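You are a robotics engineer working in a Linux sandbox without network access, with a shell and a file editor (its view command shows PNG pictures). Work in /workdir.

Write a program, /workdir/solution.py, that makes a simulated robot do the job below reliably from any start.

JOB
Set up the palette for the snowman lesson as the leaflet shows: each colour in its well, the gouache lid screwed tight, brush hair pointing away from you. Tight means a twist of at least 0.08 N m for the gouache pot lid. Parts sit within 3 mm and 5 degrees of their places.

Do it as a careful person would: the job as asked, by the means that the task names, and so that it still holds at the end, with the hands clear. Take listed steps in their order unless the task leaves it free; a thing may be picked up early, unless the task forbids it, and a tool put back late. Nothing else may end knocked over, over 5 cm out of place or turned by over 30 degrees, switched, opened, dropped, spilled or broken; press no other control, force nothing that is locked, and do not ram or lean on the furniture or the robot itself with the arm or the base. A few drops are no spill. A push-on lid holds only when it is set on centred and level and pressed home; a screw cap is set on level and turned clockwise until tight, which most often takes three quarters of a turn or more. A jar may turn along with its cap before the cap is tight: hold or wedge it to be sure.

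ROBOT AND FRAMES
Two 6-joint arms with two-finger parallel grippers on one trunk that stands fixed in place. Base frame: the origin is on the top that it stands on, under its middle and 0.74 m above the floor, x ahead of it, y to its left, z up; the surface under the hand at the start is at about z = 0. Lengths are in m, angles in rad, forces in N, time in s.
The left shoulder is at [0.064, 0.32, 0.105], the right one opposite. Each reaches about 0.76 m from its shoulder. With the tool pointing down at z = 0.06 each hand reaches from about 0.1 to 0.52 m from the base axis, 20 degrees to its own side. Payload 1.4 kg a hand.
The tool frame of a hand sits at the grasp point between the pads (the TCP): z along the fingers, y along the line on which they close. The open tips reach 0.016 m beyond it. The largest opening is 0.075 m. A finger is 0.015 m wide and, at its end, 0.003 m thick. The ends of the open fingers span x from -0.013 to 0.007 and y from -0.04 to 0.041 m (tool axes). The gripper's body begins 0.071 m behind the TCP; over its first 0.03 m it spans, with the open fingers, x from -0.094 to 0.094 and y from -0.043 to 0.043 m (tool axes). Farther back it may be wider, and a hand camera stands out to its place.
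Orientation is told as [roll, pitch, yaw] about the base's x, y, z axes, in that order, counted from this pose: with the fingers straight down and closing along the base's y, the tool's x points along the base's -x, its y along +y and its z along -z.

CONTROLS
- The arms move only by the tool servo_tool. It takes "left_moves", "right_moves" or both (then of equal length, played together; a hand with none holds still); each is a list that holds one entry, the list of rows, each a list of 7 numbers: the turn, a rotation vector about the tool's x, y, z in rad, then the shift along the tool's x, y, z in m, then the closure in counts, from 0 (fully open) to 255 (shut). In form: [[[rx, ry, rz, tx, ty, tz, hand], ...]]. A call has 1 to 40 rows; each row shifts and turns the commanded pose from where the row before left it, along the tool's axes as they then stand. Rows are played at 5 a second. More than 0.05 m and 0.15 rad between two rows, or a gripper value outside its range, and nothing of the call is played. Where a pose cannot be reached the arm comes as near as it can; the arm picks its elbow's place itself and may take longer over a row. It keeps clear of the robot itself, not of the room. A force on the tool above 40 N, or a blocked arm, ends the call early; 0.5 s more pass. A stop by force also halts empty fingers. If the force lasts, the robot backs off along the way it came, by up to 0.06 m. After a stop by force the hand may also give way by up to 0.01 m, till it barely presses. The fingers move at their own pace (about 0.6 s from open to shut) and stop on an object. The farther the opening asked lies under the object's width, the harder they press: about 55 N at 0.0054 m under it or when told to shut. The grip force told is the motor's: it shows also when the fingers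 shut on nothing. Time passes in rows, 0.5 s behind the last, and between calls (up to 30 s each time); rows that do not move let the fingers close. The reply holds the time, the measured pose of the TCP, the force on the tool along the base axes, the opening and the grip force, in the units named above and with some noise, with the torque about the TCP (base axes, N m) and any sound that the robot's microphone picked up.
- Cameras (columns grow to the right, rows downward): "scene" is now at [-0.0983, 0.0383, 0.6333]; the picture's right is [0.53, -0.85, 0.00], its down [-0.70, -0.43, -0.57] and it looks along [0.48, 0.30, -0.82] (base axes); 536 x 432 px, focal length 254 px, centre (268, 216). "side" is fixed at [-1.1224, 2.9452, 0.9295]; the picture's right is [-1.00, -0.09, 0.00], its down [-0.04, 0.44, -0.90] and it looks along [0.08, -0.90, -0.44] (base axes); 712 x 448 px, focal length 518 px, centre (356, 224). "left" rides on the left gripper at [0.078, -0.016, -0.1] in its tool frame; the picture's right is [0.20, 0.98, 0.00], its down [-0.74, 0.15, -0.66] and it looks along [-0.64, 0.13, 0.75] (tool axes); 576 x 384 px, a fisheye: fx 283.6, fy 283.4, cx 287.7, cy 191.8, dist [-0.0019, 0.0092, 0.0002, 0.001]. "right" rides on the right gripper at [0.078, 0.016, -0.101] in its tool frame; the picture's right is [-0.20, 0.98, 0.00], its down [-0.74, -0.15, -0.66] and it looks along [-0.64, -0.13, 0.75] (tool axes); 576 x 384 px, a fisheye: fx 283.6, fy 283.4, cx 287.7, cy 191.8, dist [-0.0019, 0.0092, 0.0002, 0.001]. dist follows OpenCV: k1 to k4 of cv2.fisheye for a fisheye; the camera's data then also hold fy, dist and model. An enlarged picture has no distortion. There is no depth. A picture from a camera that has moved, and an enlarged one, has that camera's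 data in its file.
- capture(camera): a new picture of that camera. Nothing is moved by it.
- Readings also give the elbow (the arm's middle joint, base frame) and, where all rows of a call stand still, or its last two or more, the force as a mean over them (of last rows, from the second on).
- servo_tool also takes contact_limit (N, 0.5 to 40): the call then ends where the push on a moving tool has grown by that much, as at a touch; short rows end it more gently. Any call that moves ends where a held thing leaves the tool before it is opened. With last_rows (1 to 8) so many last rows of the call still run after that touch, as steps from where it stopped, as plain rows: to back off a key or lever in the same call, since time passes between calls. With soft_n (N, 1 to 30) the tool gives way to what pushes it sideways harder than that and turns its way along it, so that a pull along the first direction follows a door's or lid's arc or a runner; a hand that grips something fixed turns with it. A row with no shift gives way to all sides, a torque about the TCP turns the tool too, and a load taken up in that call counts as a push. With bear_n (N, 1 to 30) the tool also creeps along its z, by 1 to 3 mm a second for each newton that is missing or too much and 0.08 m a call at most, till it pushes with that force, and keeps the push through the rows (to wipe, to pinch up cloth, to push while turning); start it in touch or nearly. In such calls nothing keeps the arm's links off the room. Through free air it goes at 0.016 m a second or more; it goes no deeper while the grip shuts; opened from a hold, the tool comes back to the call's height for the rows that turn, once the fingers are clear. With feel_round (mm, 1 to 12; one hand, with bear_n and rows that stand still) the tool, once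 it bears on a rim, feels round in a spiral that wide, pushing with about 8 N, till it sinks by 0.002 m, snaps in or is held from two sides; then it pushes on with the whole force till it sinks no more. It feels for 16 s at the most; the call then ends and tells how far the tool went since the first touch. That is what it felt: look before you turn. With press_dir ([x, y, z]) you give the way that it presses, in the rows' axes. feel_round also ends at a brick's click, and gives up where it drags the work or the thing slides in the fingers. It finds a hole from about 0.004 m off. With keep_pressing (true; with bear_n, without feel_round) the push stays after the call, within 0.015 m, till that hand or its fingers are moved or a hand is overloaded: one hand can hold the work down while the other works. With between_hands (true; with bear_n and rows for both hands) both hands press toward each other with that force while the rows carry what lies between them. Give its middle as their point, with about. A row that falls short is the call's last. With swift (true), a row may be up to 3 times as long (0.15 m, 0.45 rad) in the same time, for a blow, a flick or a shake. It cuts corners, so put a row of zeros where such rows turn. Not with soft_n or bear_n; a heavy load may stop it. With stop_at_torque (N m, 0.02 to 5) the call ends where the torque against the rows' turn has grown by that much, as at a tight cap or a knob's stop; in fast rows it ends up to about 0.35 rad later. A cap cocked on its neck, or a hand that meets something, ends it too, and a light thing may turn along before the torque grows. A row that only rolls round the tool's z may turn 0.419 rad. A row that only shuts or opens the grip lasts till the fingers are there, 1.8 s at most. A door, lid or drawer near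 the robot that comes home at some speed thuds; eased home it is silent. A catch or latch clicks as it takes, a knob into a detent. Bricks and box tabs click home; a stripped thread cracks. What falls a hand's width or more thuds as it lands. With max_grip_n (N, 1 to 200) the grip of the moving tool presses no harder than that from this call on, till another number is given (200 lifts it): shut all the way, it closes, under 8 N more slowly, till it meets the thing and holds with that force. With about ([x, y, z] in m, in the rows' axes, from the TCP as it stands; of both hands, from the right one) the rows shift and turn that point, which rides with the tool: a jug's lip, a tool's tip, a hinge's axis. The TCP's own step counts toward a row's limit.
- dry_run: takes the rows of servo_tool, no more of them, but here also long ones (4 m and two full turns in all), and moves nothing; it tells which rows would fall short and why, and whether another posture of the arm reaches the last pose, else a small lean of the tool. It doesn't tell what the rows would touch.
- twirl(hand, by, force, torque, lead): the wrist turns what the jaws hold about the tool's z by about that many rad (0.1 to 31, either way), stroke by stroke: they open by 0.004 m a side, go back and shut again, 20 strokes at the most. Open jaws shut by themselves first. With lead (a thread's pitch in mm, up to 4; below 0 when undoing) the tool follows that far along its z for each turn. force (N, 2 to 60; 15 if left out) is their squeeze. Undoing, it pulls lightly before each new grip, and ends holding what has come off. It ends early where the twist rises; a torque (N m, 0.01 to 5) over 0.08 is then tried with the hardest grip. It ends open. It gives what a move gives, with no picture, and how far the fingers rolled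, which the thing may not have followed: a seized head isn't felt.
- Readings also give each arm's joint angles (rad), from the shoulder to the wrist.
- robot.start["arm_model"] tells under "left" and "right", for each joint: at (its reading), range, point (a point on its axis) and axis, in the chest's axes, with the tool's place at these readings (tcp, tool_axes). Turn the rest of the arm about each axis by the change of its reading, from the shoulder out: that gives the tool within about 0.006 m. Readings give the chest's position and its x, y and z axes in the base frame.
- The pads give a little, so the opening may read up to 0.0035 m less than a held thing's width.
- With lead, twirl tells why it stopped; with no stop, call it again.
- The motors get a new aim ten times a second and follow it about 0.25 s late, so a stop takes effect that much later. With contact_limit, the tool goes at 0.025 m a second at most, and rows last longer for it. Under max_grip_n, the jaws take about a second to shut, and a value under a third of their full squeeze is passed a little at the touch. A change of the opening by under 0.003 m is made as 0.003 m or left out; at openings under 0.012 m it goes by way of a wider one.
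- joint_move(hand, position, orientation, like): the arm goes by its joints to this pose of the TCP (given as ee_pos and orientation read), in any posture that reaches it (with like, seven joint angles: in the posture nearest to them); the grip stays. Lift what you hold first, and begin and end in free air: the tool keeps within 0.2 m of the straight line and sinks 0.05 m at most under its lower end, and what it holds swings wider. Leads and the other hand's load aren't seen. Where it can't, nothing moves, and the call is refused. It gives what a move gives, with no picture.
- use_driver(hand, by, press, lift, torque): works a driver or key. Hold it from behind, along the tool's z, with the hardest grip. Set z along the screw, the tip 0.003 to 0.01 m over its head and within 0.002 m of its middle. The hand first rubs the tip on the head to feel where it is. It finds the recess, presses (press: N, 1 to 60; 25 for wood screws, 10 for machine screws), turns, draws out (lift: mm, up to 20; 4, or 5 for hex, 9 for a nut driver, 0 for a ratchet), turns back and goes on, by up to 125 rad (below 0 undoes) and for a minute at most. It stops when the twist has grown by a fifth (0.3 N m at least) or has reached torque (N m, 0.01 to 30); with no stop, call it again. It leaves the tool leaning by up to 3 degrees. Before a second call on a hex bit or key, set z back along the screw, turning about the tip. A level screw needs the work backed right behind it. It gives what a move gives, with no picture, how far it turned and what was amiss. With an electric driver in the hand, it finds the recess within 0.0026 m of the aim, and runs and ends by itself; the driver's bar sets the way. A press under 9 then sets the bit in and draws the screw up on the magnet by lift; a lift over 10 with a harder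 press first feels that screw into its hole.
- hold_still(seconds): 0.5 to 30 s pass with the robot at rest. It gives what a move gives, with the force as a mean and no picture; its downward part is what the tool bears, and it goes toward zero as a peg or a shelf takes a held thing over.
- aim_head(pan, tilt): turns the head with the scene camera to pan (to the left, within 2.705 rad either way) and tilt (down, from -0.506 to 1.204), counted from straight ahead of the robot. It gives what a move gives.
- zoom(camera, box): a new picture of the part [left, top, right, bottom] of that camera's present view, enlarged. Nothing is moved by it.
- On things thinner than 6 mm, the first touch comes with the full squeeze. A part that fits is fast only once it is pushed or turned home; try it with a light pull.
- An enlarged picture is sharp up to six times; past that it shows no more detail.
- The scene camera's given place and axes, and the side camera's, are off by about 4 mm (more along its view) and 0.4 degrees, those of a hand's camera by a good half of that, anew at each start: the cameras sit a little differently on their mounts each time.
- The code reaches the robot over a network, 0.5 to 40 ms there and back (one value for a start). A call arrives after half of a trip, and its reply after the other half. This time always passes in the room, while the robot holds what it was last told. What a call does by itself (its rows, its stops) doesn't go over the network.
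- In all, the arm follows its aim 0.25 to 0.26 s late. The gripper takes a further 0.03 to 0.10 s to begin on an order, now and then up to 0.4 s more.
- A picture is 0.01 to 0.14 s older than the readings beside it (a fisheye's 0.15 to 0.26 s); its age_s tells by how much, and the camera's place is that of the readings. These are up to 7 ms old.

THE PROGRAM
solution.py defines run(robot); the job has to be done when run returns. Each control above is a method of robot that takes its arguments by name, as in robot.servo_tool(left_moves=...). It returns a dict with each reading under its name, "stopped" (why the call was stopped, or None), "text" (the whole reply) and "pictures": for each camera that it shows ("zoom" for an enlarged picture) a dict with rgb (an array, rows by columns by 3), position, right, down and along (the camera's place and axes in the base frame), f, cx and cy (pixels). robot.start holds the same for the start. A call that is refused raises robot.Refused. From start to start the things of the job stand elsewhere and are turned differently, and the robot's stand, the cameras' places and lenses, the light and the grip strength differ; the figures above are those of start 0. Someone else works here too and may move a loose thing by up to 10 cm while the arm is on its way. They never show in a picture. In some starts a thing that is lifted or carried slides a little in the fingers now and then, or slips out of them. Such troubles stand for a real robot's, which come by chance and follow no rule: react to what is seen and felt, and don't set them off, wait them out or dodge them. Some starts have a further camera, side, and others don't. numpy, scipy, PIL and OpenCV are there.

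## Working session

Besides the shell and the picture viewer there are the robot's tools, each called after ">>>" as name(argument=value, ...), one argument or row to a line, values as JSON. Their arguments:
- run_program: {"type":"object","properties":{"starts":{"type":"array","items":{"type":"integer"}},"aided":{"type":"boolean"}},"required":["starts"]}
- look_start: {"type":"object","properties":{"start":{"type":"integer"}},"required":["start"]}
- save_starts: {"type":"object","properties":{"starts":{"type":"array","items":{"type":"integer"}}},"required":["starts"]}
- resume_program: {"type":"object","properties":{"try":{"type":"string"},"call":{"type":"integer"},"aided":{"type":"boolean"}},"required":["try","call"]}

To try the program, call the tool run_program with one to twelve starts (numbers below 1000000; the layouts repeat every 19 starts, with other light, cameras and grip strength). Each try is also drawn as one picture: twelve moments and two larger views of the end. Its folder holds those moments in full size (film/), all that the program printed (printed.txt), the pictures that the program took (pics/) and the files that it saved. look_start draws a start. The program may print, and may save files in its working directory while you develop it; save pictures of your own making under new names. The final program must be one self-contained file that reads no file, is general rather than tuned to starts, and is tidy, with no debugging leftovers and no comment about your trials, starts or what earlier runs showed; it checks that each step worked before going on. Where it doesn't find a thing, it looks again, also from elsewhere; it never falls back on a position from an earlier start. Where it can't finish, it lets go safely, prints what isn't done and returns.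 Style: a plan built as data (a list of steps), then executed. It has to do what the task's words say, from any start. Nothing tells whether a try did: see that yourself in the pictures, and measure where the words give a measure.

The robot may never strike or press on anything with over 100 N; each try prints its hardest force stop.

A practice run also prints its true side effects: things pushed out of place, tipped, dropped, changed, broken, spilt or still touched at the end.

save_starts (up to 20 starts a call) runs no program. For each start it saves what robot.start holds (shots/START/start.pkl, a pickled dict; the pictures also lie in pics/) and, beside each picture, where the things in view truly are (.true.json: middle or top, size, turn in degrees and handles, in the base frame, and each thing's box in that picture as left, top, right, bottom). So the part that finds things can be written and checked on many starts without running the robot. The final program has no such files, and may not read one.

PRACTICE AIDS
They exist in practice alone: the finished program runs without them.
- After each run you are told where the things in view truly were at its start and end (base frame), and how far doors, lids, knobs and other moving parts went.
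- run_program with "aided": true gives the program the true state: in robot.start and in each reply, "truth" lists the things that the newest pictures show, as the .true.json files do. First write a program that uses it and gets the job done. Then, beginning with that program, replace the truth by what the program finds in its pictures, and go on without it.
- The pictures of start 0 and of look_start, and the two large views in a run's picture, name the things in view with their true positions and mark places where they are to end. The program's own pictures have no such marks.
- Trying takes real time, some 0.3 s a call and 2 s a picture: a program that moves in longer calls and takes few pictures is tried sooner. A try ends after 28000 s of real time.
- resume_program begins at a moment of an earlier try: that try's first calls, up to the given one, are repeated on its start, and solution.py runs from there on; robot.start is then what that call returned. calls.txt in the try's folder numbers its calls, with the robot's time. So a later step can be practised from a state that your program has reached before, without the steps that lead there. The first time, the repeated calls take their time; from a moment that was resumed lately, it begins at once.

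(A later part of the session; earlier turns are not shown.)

```bash
cd /workdir && cat src/e_desk.py src/f_finding.py
```

```text
# ------------------------------------------------------------------ the desk

Solid = namedtuple("Solid", "frame half rounding")
BOARD_HALF = np.array([0.17, 0.45])
BRUSH_RESTS = (-0.360, -0.420)
CUBE = grid(*[(-1, 1)] * 3)


def block(low, high, rounding=0.0):
    return Solid(pose(np.add(low, high) / 2), np.subtract(high, low) / 2, rounding)


def moved(frame, solid):
    return solid._replace(frame=frame @ solid.frame)


def post(centre, radius, height):
    return moved(pose(centre), block((-radius, -radius, 0), (radius, radius, height), radius))


PALETTE_SOLIDS = [block((*-PALETTE_HALF, -0.014), (*PALETTE_HALF, 0)),
                  *(block((x - 0.004, 0.119, 0), (x + 0.004, 0.191, POST_TOP)) for x in (-0.055, 0.051))]
FURNITURE = [
    block((-1, -1, -0.1), (1, 1, -PALETTE_TOP)),  # desk
    block((*-BOARD_HALF, -0.05), (*BOARD_HALF, BOARD_TOP - PALETTE_TOP)),  # board
    *(block((x - 0.004, -0.432, -0.02), (x + 0.004, -0.336, 0.01)) for x in (-0.055, 0.051)),  # brush rests
    moved(pose((0.188, 0, -PALETTE_TOP), rot(24 * DEG * Y)), block((0, -0.215, 0), (0.03, 0.215, 0.31))),  # leaflet
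    block((-0.07, 0.5, -0.05), (0.19, 0.7, 0.04), 0.06),  # rag
    block((0.39, -1, -0.1), (0.6, 1, 1)),  # walls
    block((-1.2, -1, -0.1), (1, -0.72, 1))]
MAST = [post(NOWHERE, 0.052, 0.012), post(NOWHERE, 0.042, 0.04), post(NOWHERE, 0.027, 0.7)]
ARM_BASE = [block((-0.036, -0.1, 0), (0.036, 0.1, 0.002)), post(NOWHERE, 0.045, 0.14)]
# The robot refuses to bring an arm into these, going by its readings.
MAST_GUARD = [post(NOWHERE, 0.056, 0.045), post(NOWHERE, 0.042, 0.7)]
BASE_GUARD = [block((-0.045, -0.109, 0), (0.045, 0.109, 0.066)), post(NOWHERE, 0.064, 0.15), post(NOWHERE, 0.02, 0.2)]


class Obstacles:
    def __init__(self, solids, guard=None):
        self.guard = guard
        inverses = np.array([inv(solid.frame) for solid in solids])
        self.turns, self.shifts = inverses[:, :3, :3].transpose(0, 2, 1), inverses[:, None, :3, 3]
        self.rounding = np.array([solid.rounding for solid in solids])[:, None]
        self.core = np.array([solid.half - solid.rounding * (X + Y) for solid in solids])[:, None]

    def distances(self, points):
        """From each solid to each point; below zero inside."""
        x, y, z = np.moveaxis(np.abs(points @ self.turns + self.shifts) - self.core, 2, 0)
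        side = np.hypot(np.maximum(x, 0), np.maximum(y, 0)) + np.minimum(np.maximum(x, y), 0) - self.rounding
        return np.hypot(np.maximum(side, 0), np.maximum(z, 0)) + np.minimum(np.maximum(side, z), 0)

    def clearance(self, points, room=0.0):
        return (self.distances(points) - room).min()


class Thing:
    """A part of the job. home is its place in the palette's frame, frame its last known pose.

    It meets the rim of its place at the height entry over home, and may be screwed down from home by sink."""

    def __init__(self, name, kind, colour, place, yaw=0.0, entry=WELL_DEPTH, sink=0.0):
        self.name, self.kind, self.colour = name, kind, np.array(colour) / 100
        self.home, self.entry, self.sink = pose(place, rot(yaw * Z)), entry, sink
        self.frame = None
        self.placed = self.doubtful = False
        self.refuted, self.missed = [], []
        length, width = kind.half
        self.shapes = [block((-length, -width, 0), (length, width, POT_SHOULDER if kind is POT else kind.height),
                             kind.rounding)] + [post(NOWHERE, POT_NECK, kind.height)] * (kind is POT)
        rim = grid(np.linspace(-length, length, 3 + int(length / 0.015)), (-width, 0, width), (0, kind.height))
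        core = np.array([length - kind.rounding, width - kind.rounding, 1])
        self.skin = np.clip(rim, -core, core) + kind.rounding * unit(rim - np.clip(rim, -core, core))

    @property
    def middle(self):
        return middle_of(self.kind, self.frame)

    @property
    def hull(self):
        return apply(self.frame, self.skin)

    def solids(self):
        return [moved(self.frame, shape) for shape in self.shapes]

    def refute(self):
        """It is not where it was thought to be."""
        self.refuted.append(self.middle)
        self.frame = None


class Desk:
    """What is known of the workplace. The furniture is told from where the palette first stood."""

    def __init__(self, palette, things, arms):
        self.origin = self.palette = palette
        self.things, self.arms = things, arms
        self.blocked = []
        self.guard = Obstacles(MAST_GUARD + [moved(pose(arm.chain.base), solid) for arm in arms for solid in BASE_GUARD])

    def ground(self, point):
        """The height of what a thing would stand on at this point."""
        for frame, half, height in ((self.palette, PALETTE_HALF, PALETTE_TOP), (self.origin, BOARD_HALF, BOARD_TOP)):
            if (np.abs((point - frame[:3, 3]) @ frame[:3, :2]) < half).all():
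                return height
        return 0.0

    def on_rests(self, point):
        """Whether a brush with its middle at this point lies in the rests on the board."""
        x, y, _ = apply(inv(self.origin), point)
        return abs(x) < 0.03 and min(abs(y - rest) for rest in BRUSH_RESTS) < 0.014

    def covers(self, point, margin=0.0):
        """Whether a loose thing could lie at this point."""
        x, y, _ = apply(inv(self.origin), point)
        back = 0.185 if abs(y) < 0.21 - margin else 0.3
        return -0.46 - margin < x < back + margin and -0.6 - margin < y < 0.62 + margin

    def lying(self, *but):
        held = [arm.load for arm in self.arms]
        return [thing for thing in self.things if thing.frame is not None and thing not in held and thing not in but]

    def obstacles(self, arm, *but, other_arm=True):
        robot = list(MAST)
        for each in self.arms:
            robot += [moved(pose(each.chain.base), solid) for solid in ARM_BASE]
            if other_arm and each is not arm:
                robot += [post(point - radius * Z, radius, 2 * radius) for point, radius in each.balls()[2:]]
        return Obstacles([moved(self.origin, solid) for solid in FURNITURE]
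                         + [moved(self.palette, solid) for solid in PALETTE_SOLIDS]
                         + [moved(pose(arm.errors[8:]), solid) for solid in robot]
                         + [solid for thing in self.lying(*but) for solid in thing.solids()], self.guard)

    def hulls(self, view, before=None):
        """The hulls of all known things, or of those that may hide this one in the picture."""
        known = [thing for thing in self.things if thing.frame is not None and thing is not before]
        if before is not None:
            reach = norm(before.middle - view.frame[:3, 3])
            known = [thing for thing in known if norm(thing.middle - view.frame[:3, 3]) < reach]
        return [thing.hull for thing in known]

    def hide_robot(self, view):
        balls = [ball for arm in self.arms for ball in arm.balls()]
        balls += [(np.array([-0.2 * height, 0, height]), 0.03) for height in np.arange(0.03, 0.5, 0.03)]
        for point, radius in balls:
            if apply(inv(view.frame), point)[2] > 2 * radius:
                view.hide(point + radius * unit(grid(*[(-1, 0, 1)] * 3)))


# ------------------------------------------------------------ finding things

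Sighting = namedtuple("Sighting", "kind frame score colour")
LEVEL, TIPPED, FALLEN = (0,), (20 * DEG,), (45 * DEG, 65 * DEG, 90 * DEG)
STANDING = (0, 12 * DEG, 24 * DEG)
LOOSE = [0.03, 0.03, 0.005, 0.15, 0.15, 0.3]
CLOSE_UP = (10, 7, 5, 3, 2, 2)
SURE, LIKELY = 0.78, 0.58
CLEAR, DOUBTFUL = 0.56, 0.42


def is_long(kind):
    return kind.half[0] > 0.05


def is_brush(kind):
    return kind is WASH_BRUSH or kind is ROUND_BRUSH


def stances(kind, tilts):
    """Rotations to try: level, or tipped by these angles over one of its edges."""
    step = min(10 * DEG, 0.009 / kind.half[0]) if kind.period else 30 * DEG
    turns = []
    for tilt in LEVEL if is_long(kind) else tilts:
        span = 2 * np.pi if tilt else kind.period
        turns += [rot(yaw * Z) @ rot(tilt * X) for yaw in np.linspace(0, span, max(1, round(span / step)), False)]
    return turns


def resting(desk, kind, point, turn):
    """The pose with this rotation in which a thing would rest over this point."""
    corners = (CUBE * [*kind.half, kind.height / 2]) @ turn.T
    lowest = corners[corners[:, 2] < corners[:, 2].min() + 1 * MM].mean(0)
    middle = np.r_[point[:2], desk.ground(point + lowest) - lowest[2]]
    if is_brush(kind) and desk.on_rests(point):
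        middle[2] = BOARD_TOP + BRUSH_AXIS
    return pose(middle - turn[:, 2] * kind.height / 2, turn)


def aligned(kind, frame, like):
    """Of the poses in which the thing looks the same, the one nearest to another."""
    yaw = yaw_of(inv(frame) @ like)
    return frame @ turned((round(yaw / kind.period) * kind.period if kind.period else yaw) * Z)


def above(model, level):
    """A model without the edges that are sunk in a well."""
    def edges(eye):
        samples = model(eye)
        return samples[samples[:, 0, 2] > level]
    return edges


def merit(fit):
    """A fit's score, less for what was hidden and for an unlikely stance."""
    return fit.score * min(1, fit.seen + 0.4) - 0.05 * (tilt_of(fit.frame) > 35 * DEG)


def best_fit(fits, frame):
    return max(fits, key=merit, default=Fit(frame, 0.0, 0.0, None))


def pinpoint(view, model, guesses, radius, reaches=(5, 4, 3, 2, 2), spread=LOOSE):
    """The best fit near these guesses."""
    matches = scan(view, model, guesses, radius)[:5]
    return best_fit([refine([view], model, frame, frame, spread, reaches) for _, frame in matches], guesses[0])


def locate(desk, view, kind, point, radius, reaches=(5, 4, 3, 2, 2), tilts=STANDING):
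    """The best fit near this point, in one of these stances."""
    return pinpoint(view, kind.edges, [resting(desk, kind, point, turn) for turn in stances(kind, tilts)], radius, reaches)


def close_fit(desk, view, kind, point, fit):
    """This fit of a close view, or a better one near the point in whatever stance."""
    for tilts in [STANDING] + [FALLEN] * (not is_long(kind)):
        if fit.score < SURE:
            fit = best_fit([fit, locate(desk, view, kind, point, 0.025, CLOSE_UP, tilts)], None)
    return fit._replace(frame=right_way_round(view, kind, fit.frame))


def fit_in_place(view, thing, home):
    """The best fit of a thing that should sit at this pose, or be screwed down from it."""
    model, spread = above(thing.kind.edges, 1.5 * MM - thing.home[2, 3]), np.repeat([2 * MM, 2 * DEG], 3)
    guesses = [raised(home, -depth) for depth in np.arange(0, thing.sink + 1 * MM, 2.2 * MM)]
    return best_fit([refine([view], model, guess, guess, spread, (6, 4, 3, 2, 2)) for guess in guesses], home)


def is_home(thing, frame, home, leniency=1.0):
    depth = np.clip(home[2, 3] - frame[2, 3], 0, thing.sink)
    shift, turn = gap(aligned(thing.kind, raised(frame, depth), home), home)
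    return shift < leniency * 2.5 * MM and turn < leniency * 4 * DEG


def find_palette(view, guesses, radius):
    return pinpoint(view, palette_edges, guesses, radius, (8, 5, 4, 3, 2, 2), [0.03, 0.03, 0.008, 0.05, 0.05, 0.1])


def white_of(view, palette):
    """The palette's colour in this picture."""
    pixels = view.project(apply(palette, grid(np.linspace(-0.04, 0.04, 9), (0.056, 0.112, -0.122), (0,))))
    return np.percentile(sample(view.image, pixels[None])[0], 60, axis=0)


def colour_of(view, kind, frame):
    """The thing's colour, where it has no glare. From close by, a pan's white rim tells how deep in shade it lies."""
    def colours_at(points):
        values = sample(view.image, view.project(apply(frame, points))[None])[0]
        return np.where(values > 235, (values / view.white).max(1, keepdims=True), values / view.white)

    eye, spots, light = apply(inv(frame), view.frame[:3, 3]), kind.swatch, 1.0
    if kind is PAN and unit(eye)[2] < 0.35:
        side = max(SIDES, key=lambda side: eye @ side)
        spots = 0.017 * side + SPOTS[:, :1] * np.cross(Z, side) + (0.014 + 0.3 * SPOTS[:, 1:2]) * Z
    elif kind is PAN and view.scale(frame[:3, 3]) > 2200:
        light = np.clip(np.percentile(colours_at(PAN_RIM).mean(1), 70) / 1.1, 0.4, 1)
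    colours = colours_at(spots)
    return np.median(colours[np.argsort(colours.min(1))[:len(colours) // 2]], 0) / light


def mismatch(thing, colour):
    """How unlike the thing's colour this one is, allowing for shade and glare; about 1 is the limit."""
    seen, known = colour + 0.1, thing.colour + 0.1
    shade, glare = np.log(seen.max() / known.max()), 1 - known / known.max()
    difference = seen / seen.max() - known / known.max()
    tint = difference @ np.linalg.solve(0.12 ** 2 * np.eye(3) + 0.4 ** 2 * np.outer(glare, glare), difference)
    return np.sqrt(tint + (shade / (0.8 if shade < 0 or thing.kind is not PAN else 0.4)) ** 2)


def right_way_round(view, kind, frame):
    """The dish's two ends differ only in their splashes; the blue one tells."""
    ways = [frame, frame @ turned(np.pi * Z)] if kind is DISH else [frame]
    return max(ways, key=lambda way: colour_of(view, kind, way) @ (-1, 0, 1))


def sweep(desk, views, thing, tilts):
    """All that looks like this kind of thing in these pictures."""
    kind = thing.kind
    turns, matches = stances(kind, tilts), []
    for view in views:
        pitch = 0.13 * view.focal[0]
        cells = grid(*(np.arange(size % pitch / 2, size, pitch) for size in view.size))
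        for point in view.on_level(cells, 0.02):
            if desk.covers(point, 0.05) and view.scale(point) > 600:
                guesses = [resting(desk, kind, point, turn) for turn in turns]
                matches += [(score, middle_of(kind, frame), view)
                            for score, frame in scan(view, kind.edges, guesses, 0.6 * pitch / view.scale(point), 3)[:40]
                            if score > 0.66]
    spots, sightings = [other.middle for other in desk.things if other.placed], []
    for _, point, view in sorted(matches, key=lambda match: -match[0]):
        in_rests = view.on_level(view.project(point), BOARD_TOP + BRUSH_AXIS)
        point = in_rests if is_brush(kind) and desk.on_rests(in_rests) else point
        if len(sightings) < (24 if kind is PAN else 8 + 8 * (tilts == FALLEN)) and desk.covers(point) and all(
                norm((point - spot)[:2]) > 0.02 for spot in spots):
            spots.append(point)
            fit = locate(desk, view, kind, point, 0.016, tilts=FALLEN if tilts == FALLEN else STANDING)
            frame = right_way_round(view, kind, fit.frame)
            sightings.append(Sighting(kind, frame, merit(fit), colour_of(view, kind, frame)))
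    return sightings


def claim(desk, sightings):
    """Gives the loose things the sightings that suit them best; returns those that were clearly seen.

    A doubtful sighting counts only for a thing of which nothing better is known."""
    loose = [thing for thing in desk.things if not thing.placed and all(arm.load is not thing for arm in desk.arms)]

    def quality(thing, sighting):
        if thing.kind is not sighting.kind or any(
                norm(middle_of(thing.kind, sighting.frame) - spot) < 0.015 for spot in thing.refuted):
            return 0.0
        value = sighting.score - mismatch(thing, sighting.colour) / 4
        return value if value > DOUBTFUL and mismatch(thing, sighting.colour) < 1.2 else 0.0

    kept, taken = [], [thing.middle for thing in desk.things if thing.placed]
    for sighting in sorted(sightings, key=lambda sighting: -max(quality(thing, sighting) for thing in desk.things)):
        middle = middle_of(sighting.kind, sighting.frame)
        if any(quality(thing, sighting) for thing in loose) and all(norm(middle - spot) > 0.025 for spot in taken):
            kept.append(sighting)
            taken.append(middle)
    table = np.array([[quality(thing, sighting) for sighting in kept] for thing in loose]).reshape(len(loose), len(kept))
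    clear = []
    for row, column in zip(*linear_sum_assignment(np.maximum(table - DOUBTFUL, 0), maximize=True)):
        thing, frame, value = loose[row], kept[column].frame, table[row, column]
        unknown = thing.frame is None or thing.doubtful
        if value > CLEAR:
            clear.append(thing)
        if value > DOUBTFUL and unknown or value > CLEAR and norm(thing.middle - middle_of(thing.kind, frame)) > 0.012:
            thing.frame, thing.doubtful = frame, value <= CLEAR or tilt_of(frame) > 35 * DEG
    return clear
```

```bash
cd /workdir && cat src/g_motion.py src/h_grasps.py
```

```text
# ------------------------------------------------------------ motion planning

def polar(arm, heading, radius, height, lean):
    """A tool pose told from the arm's base; the heading counts outward, away from the other arm."""
    turn = rot(arm.sign * heading * Z)
    return pose(arm.chain.base + radius * turn @ X + height * Z, turn @ rot(-lean * Y) @ FINGERS_DOWN)


def room_at(arm, joints, opening, obstacles, loaded=False):
    """How much room the arm has in this posture. The guard's bounds are generous, so they count for less."""
    read, points, room = arm.body(joints, opening)
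    from_guard = 3.5 * MM + 0.4 * obstacles.guard.clearance(read, room)
    if loaded:
        skin = apply(arm.forward(joints) @ arm.hold, arm.load.skin)
        points, room = np.concatenate([points, skin]), np.r_[room, np.zeros(len(skin))]
    return min(from_guard, obstacles.clearance(points, room), arm.from_itself(joints))


def route(desk, arm, start, goal):
    """A low, free path of joint angles from the start to the goal, or None."""
    obstacles = desk.obstacles(arm)
    opening = arm.opening if arm.load else max(arm.opening, WIDEST * (1 - arm.closure / 255))

    def room(joints):
        return room_at(arm, joints, opening, obstacles, arm.load is not None)

    first, last = arm.forward(start), arm.forward(goal)
    needed = min(0.009, room(start) - 1 * MM, room(goal) - 1 * MM)
    shares = np.linspace(0, 1, 5 + int(np.abs((goal - start) * [30, 20, 20, 12, 12, 9]).max()))[1:-1]
    plain = [start + share * (goal - start) for share in shares]

    def detour(lift, retreat, lead):
        for share in shares:
            bump = min(1, share / lead, (1 - share) / lead)
            progress = share if lead > 0.2 else np.clip((share - lead) / (1 - 2 * lead), 0, 1)
            frame = arm.forward(start + progress * (goal - start))
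            frame[:3, 3] -= bump * retreat * unit((frame[:3, 3] - arm.chain.base) * [1, 1, 0])
            frame[2, 3] = first[2, 3] + progress * (last[2, 3] - first[2, 3]) + bump * lift
            yield arm.solve(frame, 0.005)

    ways = sorted(itertools.product((0, 0.015, 0.035, 0.06), (0, 0.03, 0.08, 0.16, -0.06, -0.13), (0.25, 0.15)),
                  key=lambda way: 2 * way[0] + abs(way[1]) - way[2] / 10)
    for candidate in itertools.chain([detour(*ways[0]), plain], itertools.starmap(detour, ways[1:])):
        path = [start]
        for joints in candidate:
            if joints is None or np.abs(joints - path[-1]).max() > 0.8 or room(joints) < needed:
                break
            path.append(joints)
        else:
            return path[1:] + [goal]
    return None


def way_to(desk, arm, goal):
    """A route from where the arm is, if need be by way of a high posture; or None."""
    path = route(desk, arm, arm.joints, goal)
    for share, radius, lean in grid((0.5, 0, 1), (0.28, 0.38), (0.3, 0.6)):
        if path is not None:
            break
        heading = -(arm.joints + share * (goal - arm.joints))[0]
        stop = arm.solve(polar(arm, heading, radius, 0.16, lean))
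        if stop is not None and room_at(arm, stop, WIDEST, desk.obstacles(arm), arm.load is not None) > 0.015:
            legs = route(desk, arm, arm.joints, stop), route(desk, arm, stop, goal)
            path = None if None in legs else legs[0] + legs[1]
    return path


# ------------------------------------------------------------- grasp planning

PAD = 0.008
CARRY = 0.055
STAGING_COST = 0.8
ROCKING = 20 * DEG
SKEWS = [turned(skew) for skew in DEG * grid((-24, -12, 0, 12, 24), (0,), (-36, -24, -12, 0, 12, 24, 36)) if skew.any()]
Access = namedtuple("Access", "cost frame tool opening askew")
Transfer = namedtuple("Transfer", "cost arm grip pick put home")


def grips_of(kind, shift=NOWHERE):
    """Tool poses in the thing's frame: each way to close on it, at each lean about that line."""
    count = {0: 12, np.pi / 2: 4}.get(kind.period, 2)
    grips = []
    for yaw, lean in grid(np.arange(count) * 2 * np.pi / count, np.arange(-180, 180, 10) * DEG):
        turn = rot(yaw * Z) @ rot(-lean * Y) @ FINGERS_DOWN
        point = kind.pinch + 0.007 * (np.cos(lean) + abs(np.sin(lean)) - 1) * Z
        if abs(lean) > 45 * DEG:
            point = 0.5 * (kind.pinch + kind.height / 2 * Z) - 0.002 * turn[:, 2]
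        grips.append(pose(point + rot(yaw * Z) @ shift - PAD * turn[:, 2], turn))
    return grips


def spare_shifts(kind):
    """By how much a grip may lie off its best place when there is no room for it there."""
    if not kind.period:
        return [3 * MM * Z]
    if is_long(kind):
        return [2.5 * MM * Z] + [2.5 * MM * Z + side * 0.02 * X for side in (1, -1)]
    return [shift * MM * X for shift in (-11, -6, 6, 11)]


def hover_of(tool, thing, frame):
    """The pose, back along the fingers, from which the hand looks at the thing."""
    level = max(CARRY + 0.007, apply(frame, thing.skin)[:, 2].max() + 0.012) + 0.016
    return tool @ pose(-np.clip((level - tool[2, 3]) / -tool[2, 2], 0.03, 0.065) * Z)


def lifted_of(tool, thing, frame):
    """The pose in which the thing is carried off, or brought in."""
    height = max(CARRY - apply(frame, thing.skin)[:, 2].min(), 0.03)
    return pose(height * (Z - 0.6 * tool[:3, 2] * [1, 1, 0])) @ tool


def slant_cost(tool):
    slant = np.arccos(np.clip(-tool[2, 2], -1, 1))
    return 0.5 * slant + 2 * slant ** 2 if slant < 52 * DEG else np.inf


def alike(kind, frame):
    """The poses that do as well as this one for a square or a round thing."""
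    count = {0: 12, np.pi / 2: 4}.get(kind.period, 1)
    return [frame @ turned(k * 2 * np.pi / count * Z) for k in range(count)]


def settled(desk, kind, frame):
    """The pose that a thing takes when it is let go in this one."""
    turn = rot(yaw_of(frame) * Z) if tilt_of(frame) < 30 * DEG else frame[:3, :3]
    return resting(desk, kind, middle_of(kind, frame), turn)


def access(arm, obstacles, thing, frame, grip, gaps, skew=None):
    """How well the arm gets at the thing in this pose with this grip, its pads one of these gaps off; or None.

    With a skew the pads come askew to the thing and straighten it as they close."""
    tool, width, cost = frame @ grip, thing.kind.width, 0.0
    if skew is not None:
        tool = tool @ pose(PAD * Z) @ skew @ pose(-PAD * Z)
        across = apply(inv(tool) @ frame, thing.skin)[:, 1]
        tool, width = tool @ pose((across.min() + across.max()) / 2 * Y), np.ptp(across)
        cost = 0.4 + 2 * norm(rotvec(skew))
    cost += slant_cost(tool)
    if cost == np.inf or width + 2 * min(gaps) > WIDEST:
        return None
    hover, postures = hover_of(tool, thing, frame), []
    for step in (tool, between(tool, hover, 0.35), hover, lifted_of(tool, thing, frame)):
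        postures.append(arm.solve(step))
        if postures[-1] is None:
            return None
    room, opening = max((min(side, *(room_at(arm, joints, width + 2 * side, obstacles) + 1 * MM
                                     for joints in postures[:2])), width + 2 * side) for side in gaps)
    if room < 2 * MM or min(room_at(arm, joints, opening, obstacles) for joints in postures[2:]) < 2 * MM:
        return None
    slack = np.abs(np.array(postures)[..., None] - arm.chain.limits).min()
    cost += 0.4 * max(0, 1 - slack / 0.25) + max(0, 1 - room / min(max(gaps), 5 * MM))
    cost += sum(shift < 0.015 and turn < 25 * DEG for shift, turn in (gap(tool, other) for other in thing.missed))
    return Access(cost, frame, tool, min(opening, WIDEST), skew is not None)


def cheapest(options):
    return min(filter(None, options), key=lambda option: option.cost, default=None)


class Planner:
    """Works out by which arm and grip, and by way of which resting place, a thing gets home."""
    PICK_GAPS, PUT_GAPS = (3.5 * MM, 8 * MM), (2.5 * MM,)

    def __init__(self, desk, thing, ignored=()):
        self.desk, self.thing = desk, thing
        self.grips = grips_of(thing.kind)
        self.keys = list(itertools.product(desk.arms, range(len(self.grips))))
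        self.obstacles = {arm: desk.obstacles(arm, thing, *ignored, other_arm=False) for arm in desk.arms}
        self.homes = alike(thing.kind, desk.palette @ thing.home)

    def accesses(self, keys, frames, gaps, skews=(None,)):
        """The best access, over these poses and skews, for each arm and grip."""
        found = {(arm, index): cheapest(access(arm, self.obstacles[arm], self.thing, frame, self.grips[index], gaps, skew)
                                        for frame in frames for skew in skews) for arm, index in keys}
        return {key: value for key, value in found.items() if value}

    def picks(self, cramped):
        """In a cramped place, grips that are askew or off the middle count as well."""
        kind = self.thing.kind
        picks = self.accesses(self.keys, [self.thing.frame], self.PICK_GAPS, [None] + SKEWS * (cramped and not is_long(kind)))
        for shift in spare_shifts(kind) * cramped:
            first = len(self.grips)
            self.grips += grips_of(kind, shift)
            spare = self.accesses(itertools.product(self.desk.arms, range(first, len(self.grips))), [self.thing.frame],
                                  self.PICK_GAPS)
            picks.update({key: pick._replace(cost=pick.cost + 0.3 + 60 * norm(shift)) for key, pick in spare.items()})
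        return picks

    def seats(self, keys):
        """A screw lid has to be held square to the wrist's axis, with room left for a stroke."""
        if self.thing.kind is not LID:
            return self.accesses(keys, self.homes, self.PUT_GAPS)
        seats = {}
        for arm, index in keys:
            grip = self.grips[index]
            homes = [home for home in self.homes if grip[2, 2] < -np.cos(6 * DEG)
                     and all(arm.solve(home @ grip @ turned(turn * Z)) is not None for turn in (1.5, 3.0))]
            seats.update(self.accesses([(arm, index)], homes, self.PUT_GAPS))
        return seats

    def join(self, picks, puts, home):
        return cheapest(Transfer(picks[key].cost + puts[key].cost * (2 if home else 0.3), key[0], self.grips[key[1]],
                                 picks[key], puts[key], home) for key in picks if key in puts)

    def spots(self, turns):
        """Free, level resting poses, those first that both hands get at well."""
        desk, kind = self.desk, self.thing.kind
        obstacles = self.obstacles[desk.arms[0]]
        points = apply(desk.origin, grid(np.arange(-0.24, 0.15, 0.03), np.arange(-0.42, 0.43, 0.03), (0,)))
        reaches = np.array([norm((points - arm.chain.base)[:, :2], axis=1) for arm in desk.arms])
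        for point in points[np.argsort(np.abs(reaches - 0.33).max(0))]:
            frames = []
            for turn in turns if all(norm((point - spot)[:2]) > 0.06 for spot in desk.blocked) else ():
                frame = resting(desk, kind, point, turn)
                skin = apply(frame, self.thing.skin)
                grounds = {desk.ground(spot) for spot in skin + 0.008 * unit(skin - middle_of(kind, frame))}
                if len(grounds) > 1 or PALETTE_TOP in grounds or obstacles.distances(skin)[2:].min() < 0.02:
                    continue
                frames.append(frame)
            if frames:
                yield frames

    def staged(self, picks, tilt):
        """The best first transfer of those that set the thing down at this tilt for a second one."""
        kind, best = self.thing.kind, None
        yaws = np.arange(0, 2 * np.pi if tilt or is_long(kind) else kind.period, 30 * DEG)
        turns = [rot(yaw * Z) @ rot(tilt * X) for yaw in (yaws if len(yaws) else [0])]
        costs = {key: pick.cost + 0.3 * min(slant_cost(frame @ self.grips[key[1]]) for frame in alike(kind, turned(tilt * X)))
                 for key, pick in picks.items()}
        picks = {key: picks[key] for key in sorted(costs, key=costs.get)[:14] if costs[key] < np.inf}
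        seats = dict(sorted(self.seats(self.keys).items(), key=lambda item: item[1].cost)[:16])
        for number, frames in enumerate(self.spots(turns) if picks else ()):
            for frame in frames:
                first = self.join(picks, self.accesses(picks, alike(kind, frame), self.PUT_GAPS), False)
                second = first and self.onward(settled(self.desk, kind, frame), seats)
                if second:
                    best = cheapest([best, first._replace(cost=first.cost + second.cost + STAGING_COST + 3 * tilt)])
            if number > 30 or best and number > 1:
                break
        return best

    def onward(self, frame, seats):
        """How the thing would go on from a resting pose: home, or else on to its feet."""
        if tilt_of(frame) < 5 * DEG:
            return self.join(self.accesses(seats, [frame], self.PICK_GAPS), seats, True)
        picks = self.accesses(self.keys, [frame], self.PICK_GAPS)
        upright = [resting(self.desk, self.thing.kind, frame[:3, 3], rot(yaw * Z) @ rot(ROCKING * X))
                   for yaw in np.arange(0, 360, 60) * DEG]
        return self.join(picks, self.accesses(picks, [each for pose_ in upright for each in alike(self.thing.kind, pose_)],
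                                              self.PUT_GAPS), False)

    def renewed(self, transfer):
        """The same transfer for the thing's newest pose, if it is still about as good."""
        for skews in ([None], SKEWS):
            pick = cheapest(access(transfer.arm, self.obstacles[transfer.arm], self.thing, self.thing.frame,
                                   transfer.grip, self.PICK_GAPS, skew) for skew in skews)
            if pick and pick.cost < transfer.pick.cost + 0.5:
                return transfer._replace(pick=pick)
        return None

    def best_of(self, picks, homeward):
        direct = self.join(picks, self.seats(picks), True) if homeward else None
        if not picks or direct and direct.cost < cheapest(picks.values()).cost + STAGING_COST + 0.6:
            return direct
        return cheapest([direct, self.staged(picks, 0)])

    def next_transfer(self, homeward, holder=None):
        """The best next transfer; with a holder, one that goes on from its present grip."""
        if holder is None:
            picks = self.picks(False)
        else:
            self.grips.append(inv(holder.hold))
            picks = {(holder, len(self.grips) - 1): Access(0.0, self.thing.frame, holder.tool, holder.opening, False)}
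        best = self.best_of(picks, homeward)
        if holder is None and (best is None or best.pick.cost > 1.5):
            picks = self.picks(True)
            best = cheapest([best, self.best_of(picks, homeward)])
        if is_long(self.thing.kind):
            return best
        return best or self.staged(picks, ROCKING) or self.staged(picks, np.pi / 2)


def lying_on(desk, thing):
    """The loose things that lean on this one."""
    lifted = apply(raised(thing.frame, 0.012), grid(*(np.linspace(-half, half, 5) for half in thing.kind.half),
                                                    (0, thing.kind.height)))
    return [other for other in desk.lying(thing) if not other.placed and other.middle[2] > thing.middle[2] + 4 * MM
            and tilt_of(other.frame) > 30 * DEG and Obstacles(other.solids()).clearance(lifted) < 1 * MM]


def hindrance(desk, thing):
    """A loose neighbour without which a hand would get at the thing, or None."""
    near = [other for other in desk.lying(thing) if not other.placed and norm(other.middle - thing.middle) < 0.13]
    near.sort(key=lambda other: norm(other.middle - thing.middle))
    for others in [[other] for other in near[:4]] + [near[:3]] * (len(near) > 1):
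        if Planner(desk, thing, others).picks(False):
            return next((other for other in others if Planner(desk, other).picks(True)), None)
    return None
```

```bash
cd /workdir && sed -n 1,330p src/i_job.py
```

```text
# -------------------------------------------------------------------- the job

def parts():
    """The leaflet: each part with its colour, in percent of the palette's white, and its place."""
    colours = {"leaf green": (34, 72, 17), "lemon": (110, 102, 10), "orange": (110, 54, 14), "ochre": (89, 71, 32),
               "turquoise": (19, 72, 75), "cobalt": (21, 36, 90), "violet": (48, 24, 74), "grey": (59, 62, 66),
               "sienna": (48, 28, 19), "red": (99, 19, 17), "rose": (108, 51, 78), "black": (23, 22, 22)}
    floor = -WELL_DEPTH
    return [Thing(name + " pan", PAN, colour, (*well, floor)) for (name, colour), well in zip(colours.items(), PAN_WELLS)] + [
        Thing("mixing dish", DISH, (37, 48, 74), (*DISH_WELL, floor), -np.pi / 2),
        Thing("gouache pot", POT, (115, 118, 120), (*POT_WELL, floor)),
        Thing("dipper", DIPPER, (32, 33, 34), (*DIPPER_WELL, floor)),
        Thing("lid", LID, (33, 34, 36), (*POT_WELL, floor + 0.04), entry=0.006, sink=0.0045),
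        Thing("wash brush", WASH_BRUSH, (22, 51, 51), (0, 0.171, 0.0155), entry=POST_TOP - 0.0155),
        Thing("round brush", ROUND_BRUSH, (61, 19, 18), (0, 0.130, 0.014), entry=POST_TOP - 0.014)]


GRIP_FORCE, TOUCH_FORCE = 20, 8
LID_TORQUE, THREAD_PITCH, STROKE = 0.15, 0.003, 3.8
ATTEMPTS = 10
BRUSH_PLAY = np.r_[MM * np.array([3, 0.5, 1.5]), DEG * np.array([2, 2, 0.7])]
SPIRAL = [pose(radius * rot(turn * Z) @ X) for radius, turn in np.linspace((0.8 * MM, 0), (2.2 * MM, 4 * np.pi), 17)]
PARKED = [(heading, 0.24, 0.16, 0.2) for heading in (1.3, 0.9, 0.5, 0.2, 0.0)]
SWUNG_BACK, SWUNG_IN = [(2.3, 0.45, 0.17, 0.55)], [(-0.5, 0.42, 0.17, 0.5)]
SURVEY_POSTURES = [(SWUNG_BACK, SWUNG_BACK), (SWUNG_IN, SWUNG_BACK), (SWUNG_BACK, SWUNG_IN)]
SCOUTING = grid(np.arange(-1.6, 2.1, 0.6), (0.2,)).tolist() + grid(np.arange(1.4, -1.1, -0.4), (0.37,)).tolist()
SURVEY_TILES = grid((-0.23, 0.05), (-0.4, -0.19, 0.02, 0.23, 0.44), (0,))


class Job:
    def __init__(self, robot):
        self.robot = robot
        self.arms = [Arm(robot, side) for side in ("left", "right")]
        self.things = {thing.name: thing for thing in parts()}
        self.desk = self.head = self.head_error = self.white = None
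        self.palette_doubted = self.lid_tight = False

    # ---- moving about

    def travel(self, arm, tool):
        goal = arm.solve(tool, 0.005)
        path = None if goal is None else way_to(self.desk, arm, goal)
        if path is None:
            raise Trouble("the %s arm has no free way" % arm.side)
        reason = arm.follow(path)
        if reason:
            raise Trouble("the %s arm was stopped on its way: %s" % (arm.side, reason))

    def has_room(self, arm, tool):
        joints = arm.solve(tool)
        return joints is not None and room_at(arm, joints, WIDEST, self.desk.obstacles(arm)) > 0.015

    def take_posture(self, arm, postures):
        """Takes the first of these postures for which there is room."""
        for posture in postures:
            tool = polar(arm, *posture)
            if gap(arm.tool, tool)[0] < 0.03:
                return
            if self.has_room(arm, tool):
                return self.travel(arm, tool)

    def back_off(self, arm):
        """Gets a hand out from between things; it keeps only what it has a known hold on."""
        if arm.load is not None and arm.opening < arm.load.kind.width - 6 * MM:
            arm.load.frame, arm.load = None, None
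        if arm.load is None and arm.closure == 255:
            arm.open_to(arm.opening + 6 * MM)
            arm.play(arm.still(1))
        tool = arm.tool
        way = Z if arm.load else -tool[:3, 2]
        for height in (0.1, 0.085, 0.07):
            path = arm.straight(pose((height - tool[2, 3]) / max(way[2], 0.6) * way) @ tool)
            if tool[2, 3] < height - 0.01 and path is not None:
                arm.follow(path, 0.4)
                return

    def employ(self, arm):
        for other in self.arms:
            if other is not arm:
                self.take_posture(other, PARKED)
        if len(arm.sightings) < 3:
            self.calibrate(arm)

    # ---- the head's camera

    def orient(self):
        """Finds the palette and turns the head to it."""
        view = View(self.robot.start["pictures"]["scene"])
        for pan in (None, 0.5, -0.5, 0.0):
            if pan is not None:
                self.robot.aim_head(pan=pan, tilt=0.95)
                view = View(self.robot.capture(camera="scene")["pictures"]["scene"])
            fit = best_fit([find_palette(view, [pose(point, rot(yaw * Z)) for yaw in np.arange(-9, 10, 3) * DEG], 0.07)
                            for point in grid((0.27, 0.4), np.arange(-0.5, 0.51, 0.125), (PALETTE_TOP,))], np.eye(4))
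            if fit.score > 0.7:
                break
        else:
            raise Trouble("the palette is not to be seen")
        palette = pose(view.on_level(view.project(fit.frame[:3, 3]), PALETTE_TOP), rot(yaw_of(fit.frame) * Z))
        self.desk = Desk(palette, list(self.things.values()), self.arms)
        sight = apply(palette, (-0.08, 0.05, 0)) - view.frame[:3, 3] * [1, 0, 1]
        self.robot.aim_head(pan=float(np.arctan2(sight[1], sight[0])), tilt=float(np.arctan2(-sight[2], norm(sight[:2]))))
        self.head = View(self.robot.capture(camera="scene")["pictures"]["scene"])
        return True

    def head_view(self, point, radius):
        box = self.head.box(point, radius, self.head.size[0] / self.head.size[1])
        view = View(self.robot.zoom(camera="scene", box=box)["pictures"]["zoom"])
        if self.head_error is not None:
            view.frame = self.head_error @ view.frame
        view.white = self.white
        self.desk.hide_robot(view)
        return view

    def check_palette(self):
        """The first time this ties the head's camera to the palette; later it follows a palette that has moved."""
        desk = self.desk
        view = self.head_view(desk.palette[:3, 3], 0.24)
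        guesses = [desk.palette @ turned(yaw * Z) for yaw in np.arange(-10, 11, 2) * DEG]
        fit = find_palette(view.without(desk.hulls(view)), guesses, 0.1)
        if fit.score < 0.6:
            raise Trouble("the palette is not to be seen")
        if self.head_error is None:
            self.head_error, self.white = desk.palette @ inv(fit.frame), white_of(view, fit.frame)
            return
        seen = pose(view.on_level(view.project(fit.frame[:3, 3]), PALETTE_TOP), rot(yaw_of(fit.frame) * Z))
        shift, turn = gap(seen, desk.palette)
        if shift > 2 * MM or turn > 0.6 * DEG:
            for thing in desk.things:
                if thing.placed:
                    thing.frame = seen @ inv(desk.palette) @ thing.frame
            desk.palette = seen

    def sweep_for(self, views, tilts, wanted):
        samples = {id(thing.kind): thing for thing in wanted if tilts == LEVEL or not is_long(thing.kind)}
        return [sighting for thing in samples.values() for sighting in sweep(self.desk, views, thing, tilts)]

    def survey(self, wanted):
        """Looks over the desk with the head's camera, the arms out of its way, till these things are clearly seen."""
        rounds, sightings, unseen = [], [], wanted
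        for postures in SURVEY_POSTURES:
            if not unseen:
                return
            for arm, posture in sorted(zip(self.arms, postures), key=lambda pair: pair[1] is SWUNG_IN):
                self.take_posture(arm, posture + PARKED)
            self.check_palette()
            rounds.append([self.head_view(point, 0.19) for point in apply(self.desk.origin, SURVEY_TILES)])
            for tilts in (LEVEL, TIPPED):
                sightings += self.sweep_for(rounds[-1], tilts, unseen)
                unseen = set(wanted) - set(claim(self.desk, sightings))
        for views in rounds:
            sightings += self.sweep_for(views, FALLEN, unseen)
            unseen = set(wanted) - set(claim(self.desk, sightings))

    def look_round(self):
        self.survey(self.desk.things)
        return True

    def find(self, thing):
        """Looks for a thing with the head's camera, and then from close by with the hands'."""
        self.survey([thing])
        for arm, (heading, radius) in itertools.product(self.arms, SCOUTING):
            if thing.frame is not None and not (thing.doubtful and len(thing.refuted) > 1):
                return
            tool = polar(arm, heading, radius, 0.16, 0.25)
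            if self.desk.covers(tool[:3, 3], 0.05) and self.has_room(arm, tool):
                self.employ(arm)
                self.travel(arm, tool)
                view = arm.look()
                claim(self.desk, self.sweep_for([view.without(self.desk.hulls(view))], LEVEL + FALLEN, [thing]))
        if thing.frame is None:
            thing.refuted.clear()
            raise Trouble("the %s is nowhere to be seen" % thing.name)

    # ---- the hands' cameras

    def calibrate(self, arm):
        """Learns the errors of an arm's readings from views of its fingers and of the palette."""
        arm.open_to(WIDEST)
        fingers_found = False
        for spin, height, lean, aside in ((0, 0.14, 0.15, 0), (0.7, 0.11, 0.0, 0.06), (-0.7, 0.12, 0.35, -0.06),
                                          (0.3, 0.13, 0.3, 0), (-0.3, 0.13, 0.1, 0)):
            sight = (apply(self.desk.palette, (-0.02, aside, 0)) - arm.chain.base) * [1, 1, 0]
            far = np.clip((norm(sight) - 0.4) / 0.2, 0, 1)
            turn = rot((np.arctan2(sight[1], sight[0]) + spin * (1 - 0.4 * far)) * Z)
            offset = sight - 0.06 * turn @ X
            offset *= np.clip(norm(offset), 0.22, 0.4) / norm(offset)
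            self.travel(arm, pose(arm.chain.base + offset + height * Z, turn @ rot(-(lean + 0.2 * far) * Y) @ FINGERS_DOWN))
            fingers_found = fingers_found or arm.find_fingers()
            if fingers_found:
                view = arm.look()
                fit = self.palette_in([view], arm, True)
                if fit.score > 0.6:
                    arm.white = white_of(view, fit.frame) if arm.white is None else arm.white
                    arm.learn(inv(arm.tool) @ fit.frame, fit.covariance, self.desk.palette)
            if len(arm.sightings) >= 3:
                return
        raise Trouble("the %s hand's camera does not make out its fingers and the palette" % arm.side)

    def palette_in(self, views, arm, afar=False, guess=None):
        """Fits the palette in pictures from this hand, the widest first."""
        desk = self.desk
        views = [view.without(desk.hulls(view)) for view in views]
        guess = desk.palette if guess is None else guess
        if afar:
            guesses = [guess @ turned(yaw * Z) for yaw in np.arange(-9, 10, 1.5) * DEG]
            if not arm.sightings:
                guesses = [arm.tool @ inv(tool) @ guess for tool in arm.possible_tools()]
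            guess = find_palette(views[0], guesses, 0.03).frame
        spread = np.repeat([3 * MM, 1 * DEG], 3) * (3 if afar else 1)
        fit = refine(views[:1], palette_edges, guess, guess, spread, (8, 5, 3))
        return refine(views, palette_edges, fit.frame, guess, spread, (5, 3, 2, 2))

    def examine(self, arm, thing):
        """Takes a close look at a loose thing and its neighbours."""
        desk, kind, before = self.desk, thing.kind, thing.frame
        view = arm.look(thing.middle, 0.065 + kind.half[0])
        clear = view.without(desk.hulls(view, thing))
        guesses = [raised(before, height) @ turned(yaw * Z) for yaw in np.arange(-6, 7, 3) * DEG for height in (-0.004, 0.004)]
        fit = pinpoint(clear, kind.edges, guesses, 0.025, CLOSE_UP)
        fit = close_fit(desk, clear, kind, thing.middle, fit)
        middle, colour = middle_of(kind, fit.frame), colour_of(view, kind, fit.frame)
        likelier = [other for other in desk.things if other.kind is kind and not other.placed
                    and mismatch(other, colour) < mismatch(thing, colour) - 0.5]
        if fit.score < 0.5 or fit.seen < 0.3 or likelier or any(
                norm(other.middle - middle) < 0.012 for other in desk.lying(thing)):
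            thing.refute()
            raise Trouble("the %s is not where it was seen" % thing.name)
        thing.frame, thing.doubtful = aligned(kind, fit.frame, before), False
        shift = thing.middle - middle_of(kind, before)
        for other in desk.lying(thing):
            if not other.placed and norm(other.middle - thing.middle) < 0.085:
                fit = pinpoint(view, other.kind.edges, [pose(share * shift) @ other.frame for share in (0, 1)], 0.012, CLOSE_UP)
                if fit.score > LIKELY and fit.seen > 0.5:
                    other.frame = fit.frame

    def inspect_load(self, arm):
        """Measures how the thing sits in the fingers; gives the picture."""
        thing = arm.load
        kind, guess = thing.kind, arm.tool @ arm.hold
        view = arm.look(middle_of(kind, guess), 0.045 + 0.8 * kind.half[0])
        play = BRUSH_PLAY if is_brush(kind) else np.repeat([3 * MM, 5 * DEG], 3)
        fit = refine([view], kind.edges, guess, guess, play, (12, 8, 5, 3, 2, 2))
        if fit.score < SURE:
            pad = arm.tool @ pose(PAD * Z)
            guesses = [raised(pad @ turned(pitch * Y) @ inv(pad) @ guess, height)
                       for pitch, height in grid(np.arange(-30, 31, 5) * DEG, (-3 * MM, 0, 3 * MM))]
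            fit = best_fit([fit, pinpoint(view, kind.edges, guesses, 0.015, CLOSE_UP, play)], None)
        if fit.score < 0.45:
            raise Trouble("the %s is not to be seen in the fingers" % thing.name)
        thing.frame = aligned(kind, fit.frame, guess)
        arm.hold = inv(arm.tool) @ thing.frame
        return view

    # ---- picking and putting

    def approach(self, thing, homeward):
        """Brings a hand over the thing; gives the transfer that holds up to a close look."""
        transfer = Planner(self.desk, thing).next_transfer(homeward)
        for _ in range(3):
            if transfer is None:
                break
            arm = transfer.arm
            self.employ(arm)
            arm.open_to(WIDEST)
            thing.missed.append(transfer.pick.tool)
            self.travel(arm, hover_of(transfer.pick.tool, thing, thing.frame))
            thing.missed.pop()
            if gap(thing.frame, self.desk.palette @ thing.home)[0] < 0.015 and self.confirm(arm, thing):
                break
            self.examine(arm, thing)
            planner = Planner(self.desk, thing)
            transfer = planner.renewed(transfer) or planner.next_transfer(homeward)
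            if transfer and transfer.arm is arm:
                shift, turn = gap(arm.tool, hover_of(transfer.pick.tool, thing, thing.frame))
                if shift < 0.02 and turn < 25 * DEG:
                    return transfer
        return None

    def pick(self, thing, transfer):
        arm, tool = transfer.arm, transfer.pick.tool
        thing.missed.append(tool)
        self.grasp(arm, thing, tool, transfer.pick.opening)
        arm.load, arm.hold, arm.mishaps = thing, inv(transfer.grip), 0
        arm.slide(raised(arm.tool, 0.01), lifted_of(tool, thing, thing.frame))
        self.check_grip(arm)
        thing.missed.pop()

    def grasp(self, arm, thing, tool, opening):
        hover = hover_of(tool, thing, thing.frame)
        arm.open_to(opening)
        arm.slide(hover)
        arm.slide(between(tool, hover, 0.5), speed=0.4)
        arm.slide(tool, speed=0.12, contact_limit=TOUCH_FORCE)
        if gap(arm.tool, tool)[0] > 3.5 * MM:
            raise Trouble("the fingers met something on the way to the %s" % thing.name)
        arm.open_to(0)
        arm.play(arm.still(2), max_grip_n=GRIP_FORCE)
        if not -5 * MM < arm.opening - thing.kind.width < 0.3 * thing.kind.width:
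            raise Trouble("the fingers did not close on the %s" % thing.name)

    def check_grip(self, arm):
        if arm.opening < arm.load.kind.width - 6 * MM:
            raise Trouble("the %s has slipped out of the fingers" % arm.load.name)

    def release(self, arm):
        """Opens a little and draws the fingers back."""
        thing, tool = arm.load, arm.tool
        thing.frame = tool @ arm.hold
        arm.open_to(max(arm.opening, thing.kind.width) + 2 * Planner.PUT_GAPS[0])
        arm.play(arm.still(1))
        arm.load = None
        hover = hover_of(tool, thing, thing.frame)
        arm.slide(between(tool, hover, 0.45), speed=0.4)
        arm.open_to(WIDEST)
        arm.slide(hover)

    def carry(self, arm, frame):
        """Brings the load over this pose and looks whether it can still be set down there; gives the picture."""
        thing, hold = arm.load, arm.hold
        self.travel(arm, lifted_of(frame @ inv(hold), thing, frame))
        self.check_grip(arm)
        view = self.inspect_load(arm)
        self.check_hold(arm, hold, frame)
        return view

    def check_hold(self, arm, hold, frame):
        thing = arm.load
        shift, turn = gap(hold, arm.hold)
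        if (shift > 5 * MM or turn > 6 * DEG) and not access(arm, self.desk.obstacles(arm), thing, frame, inv(arm.hold),
```

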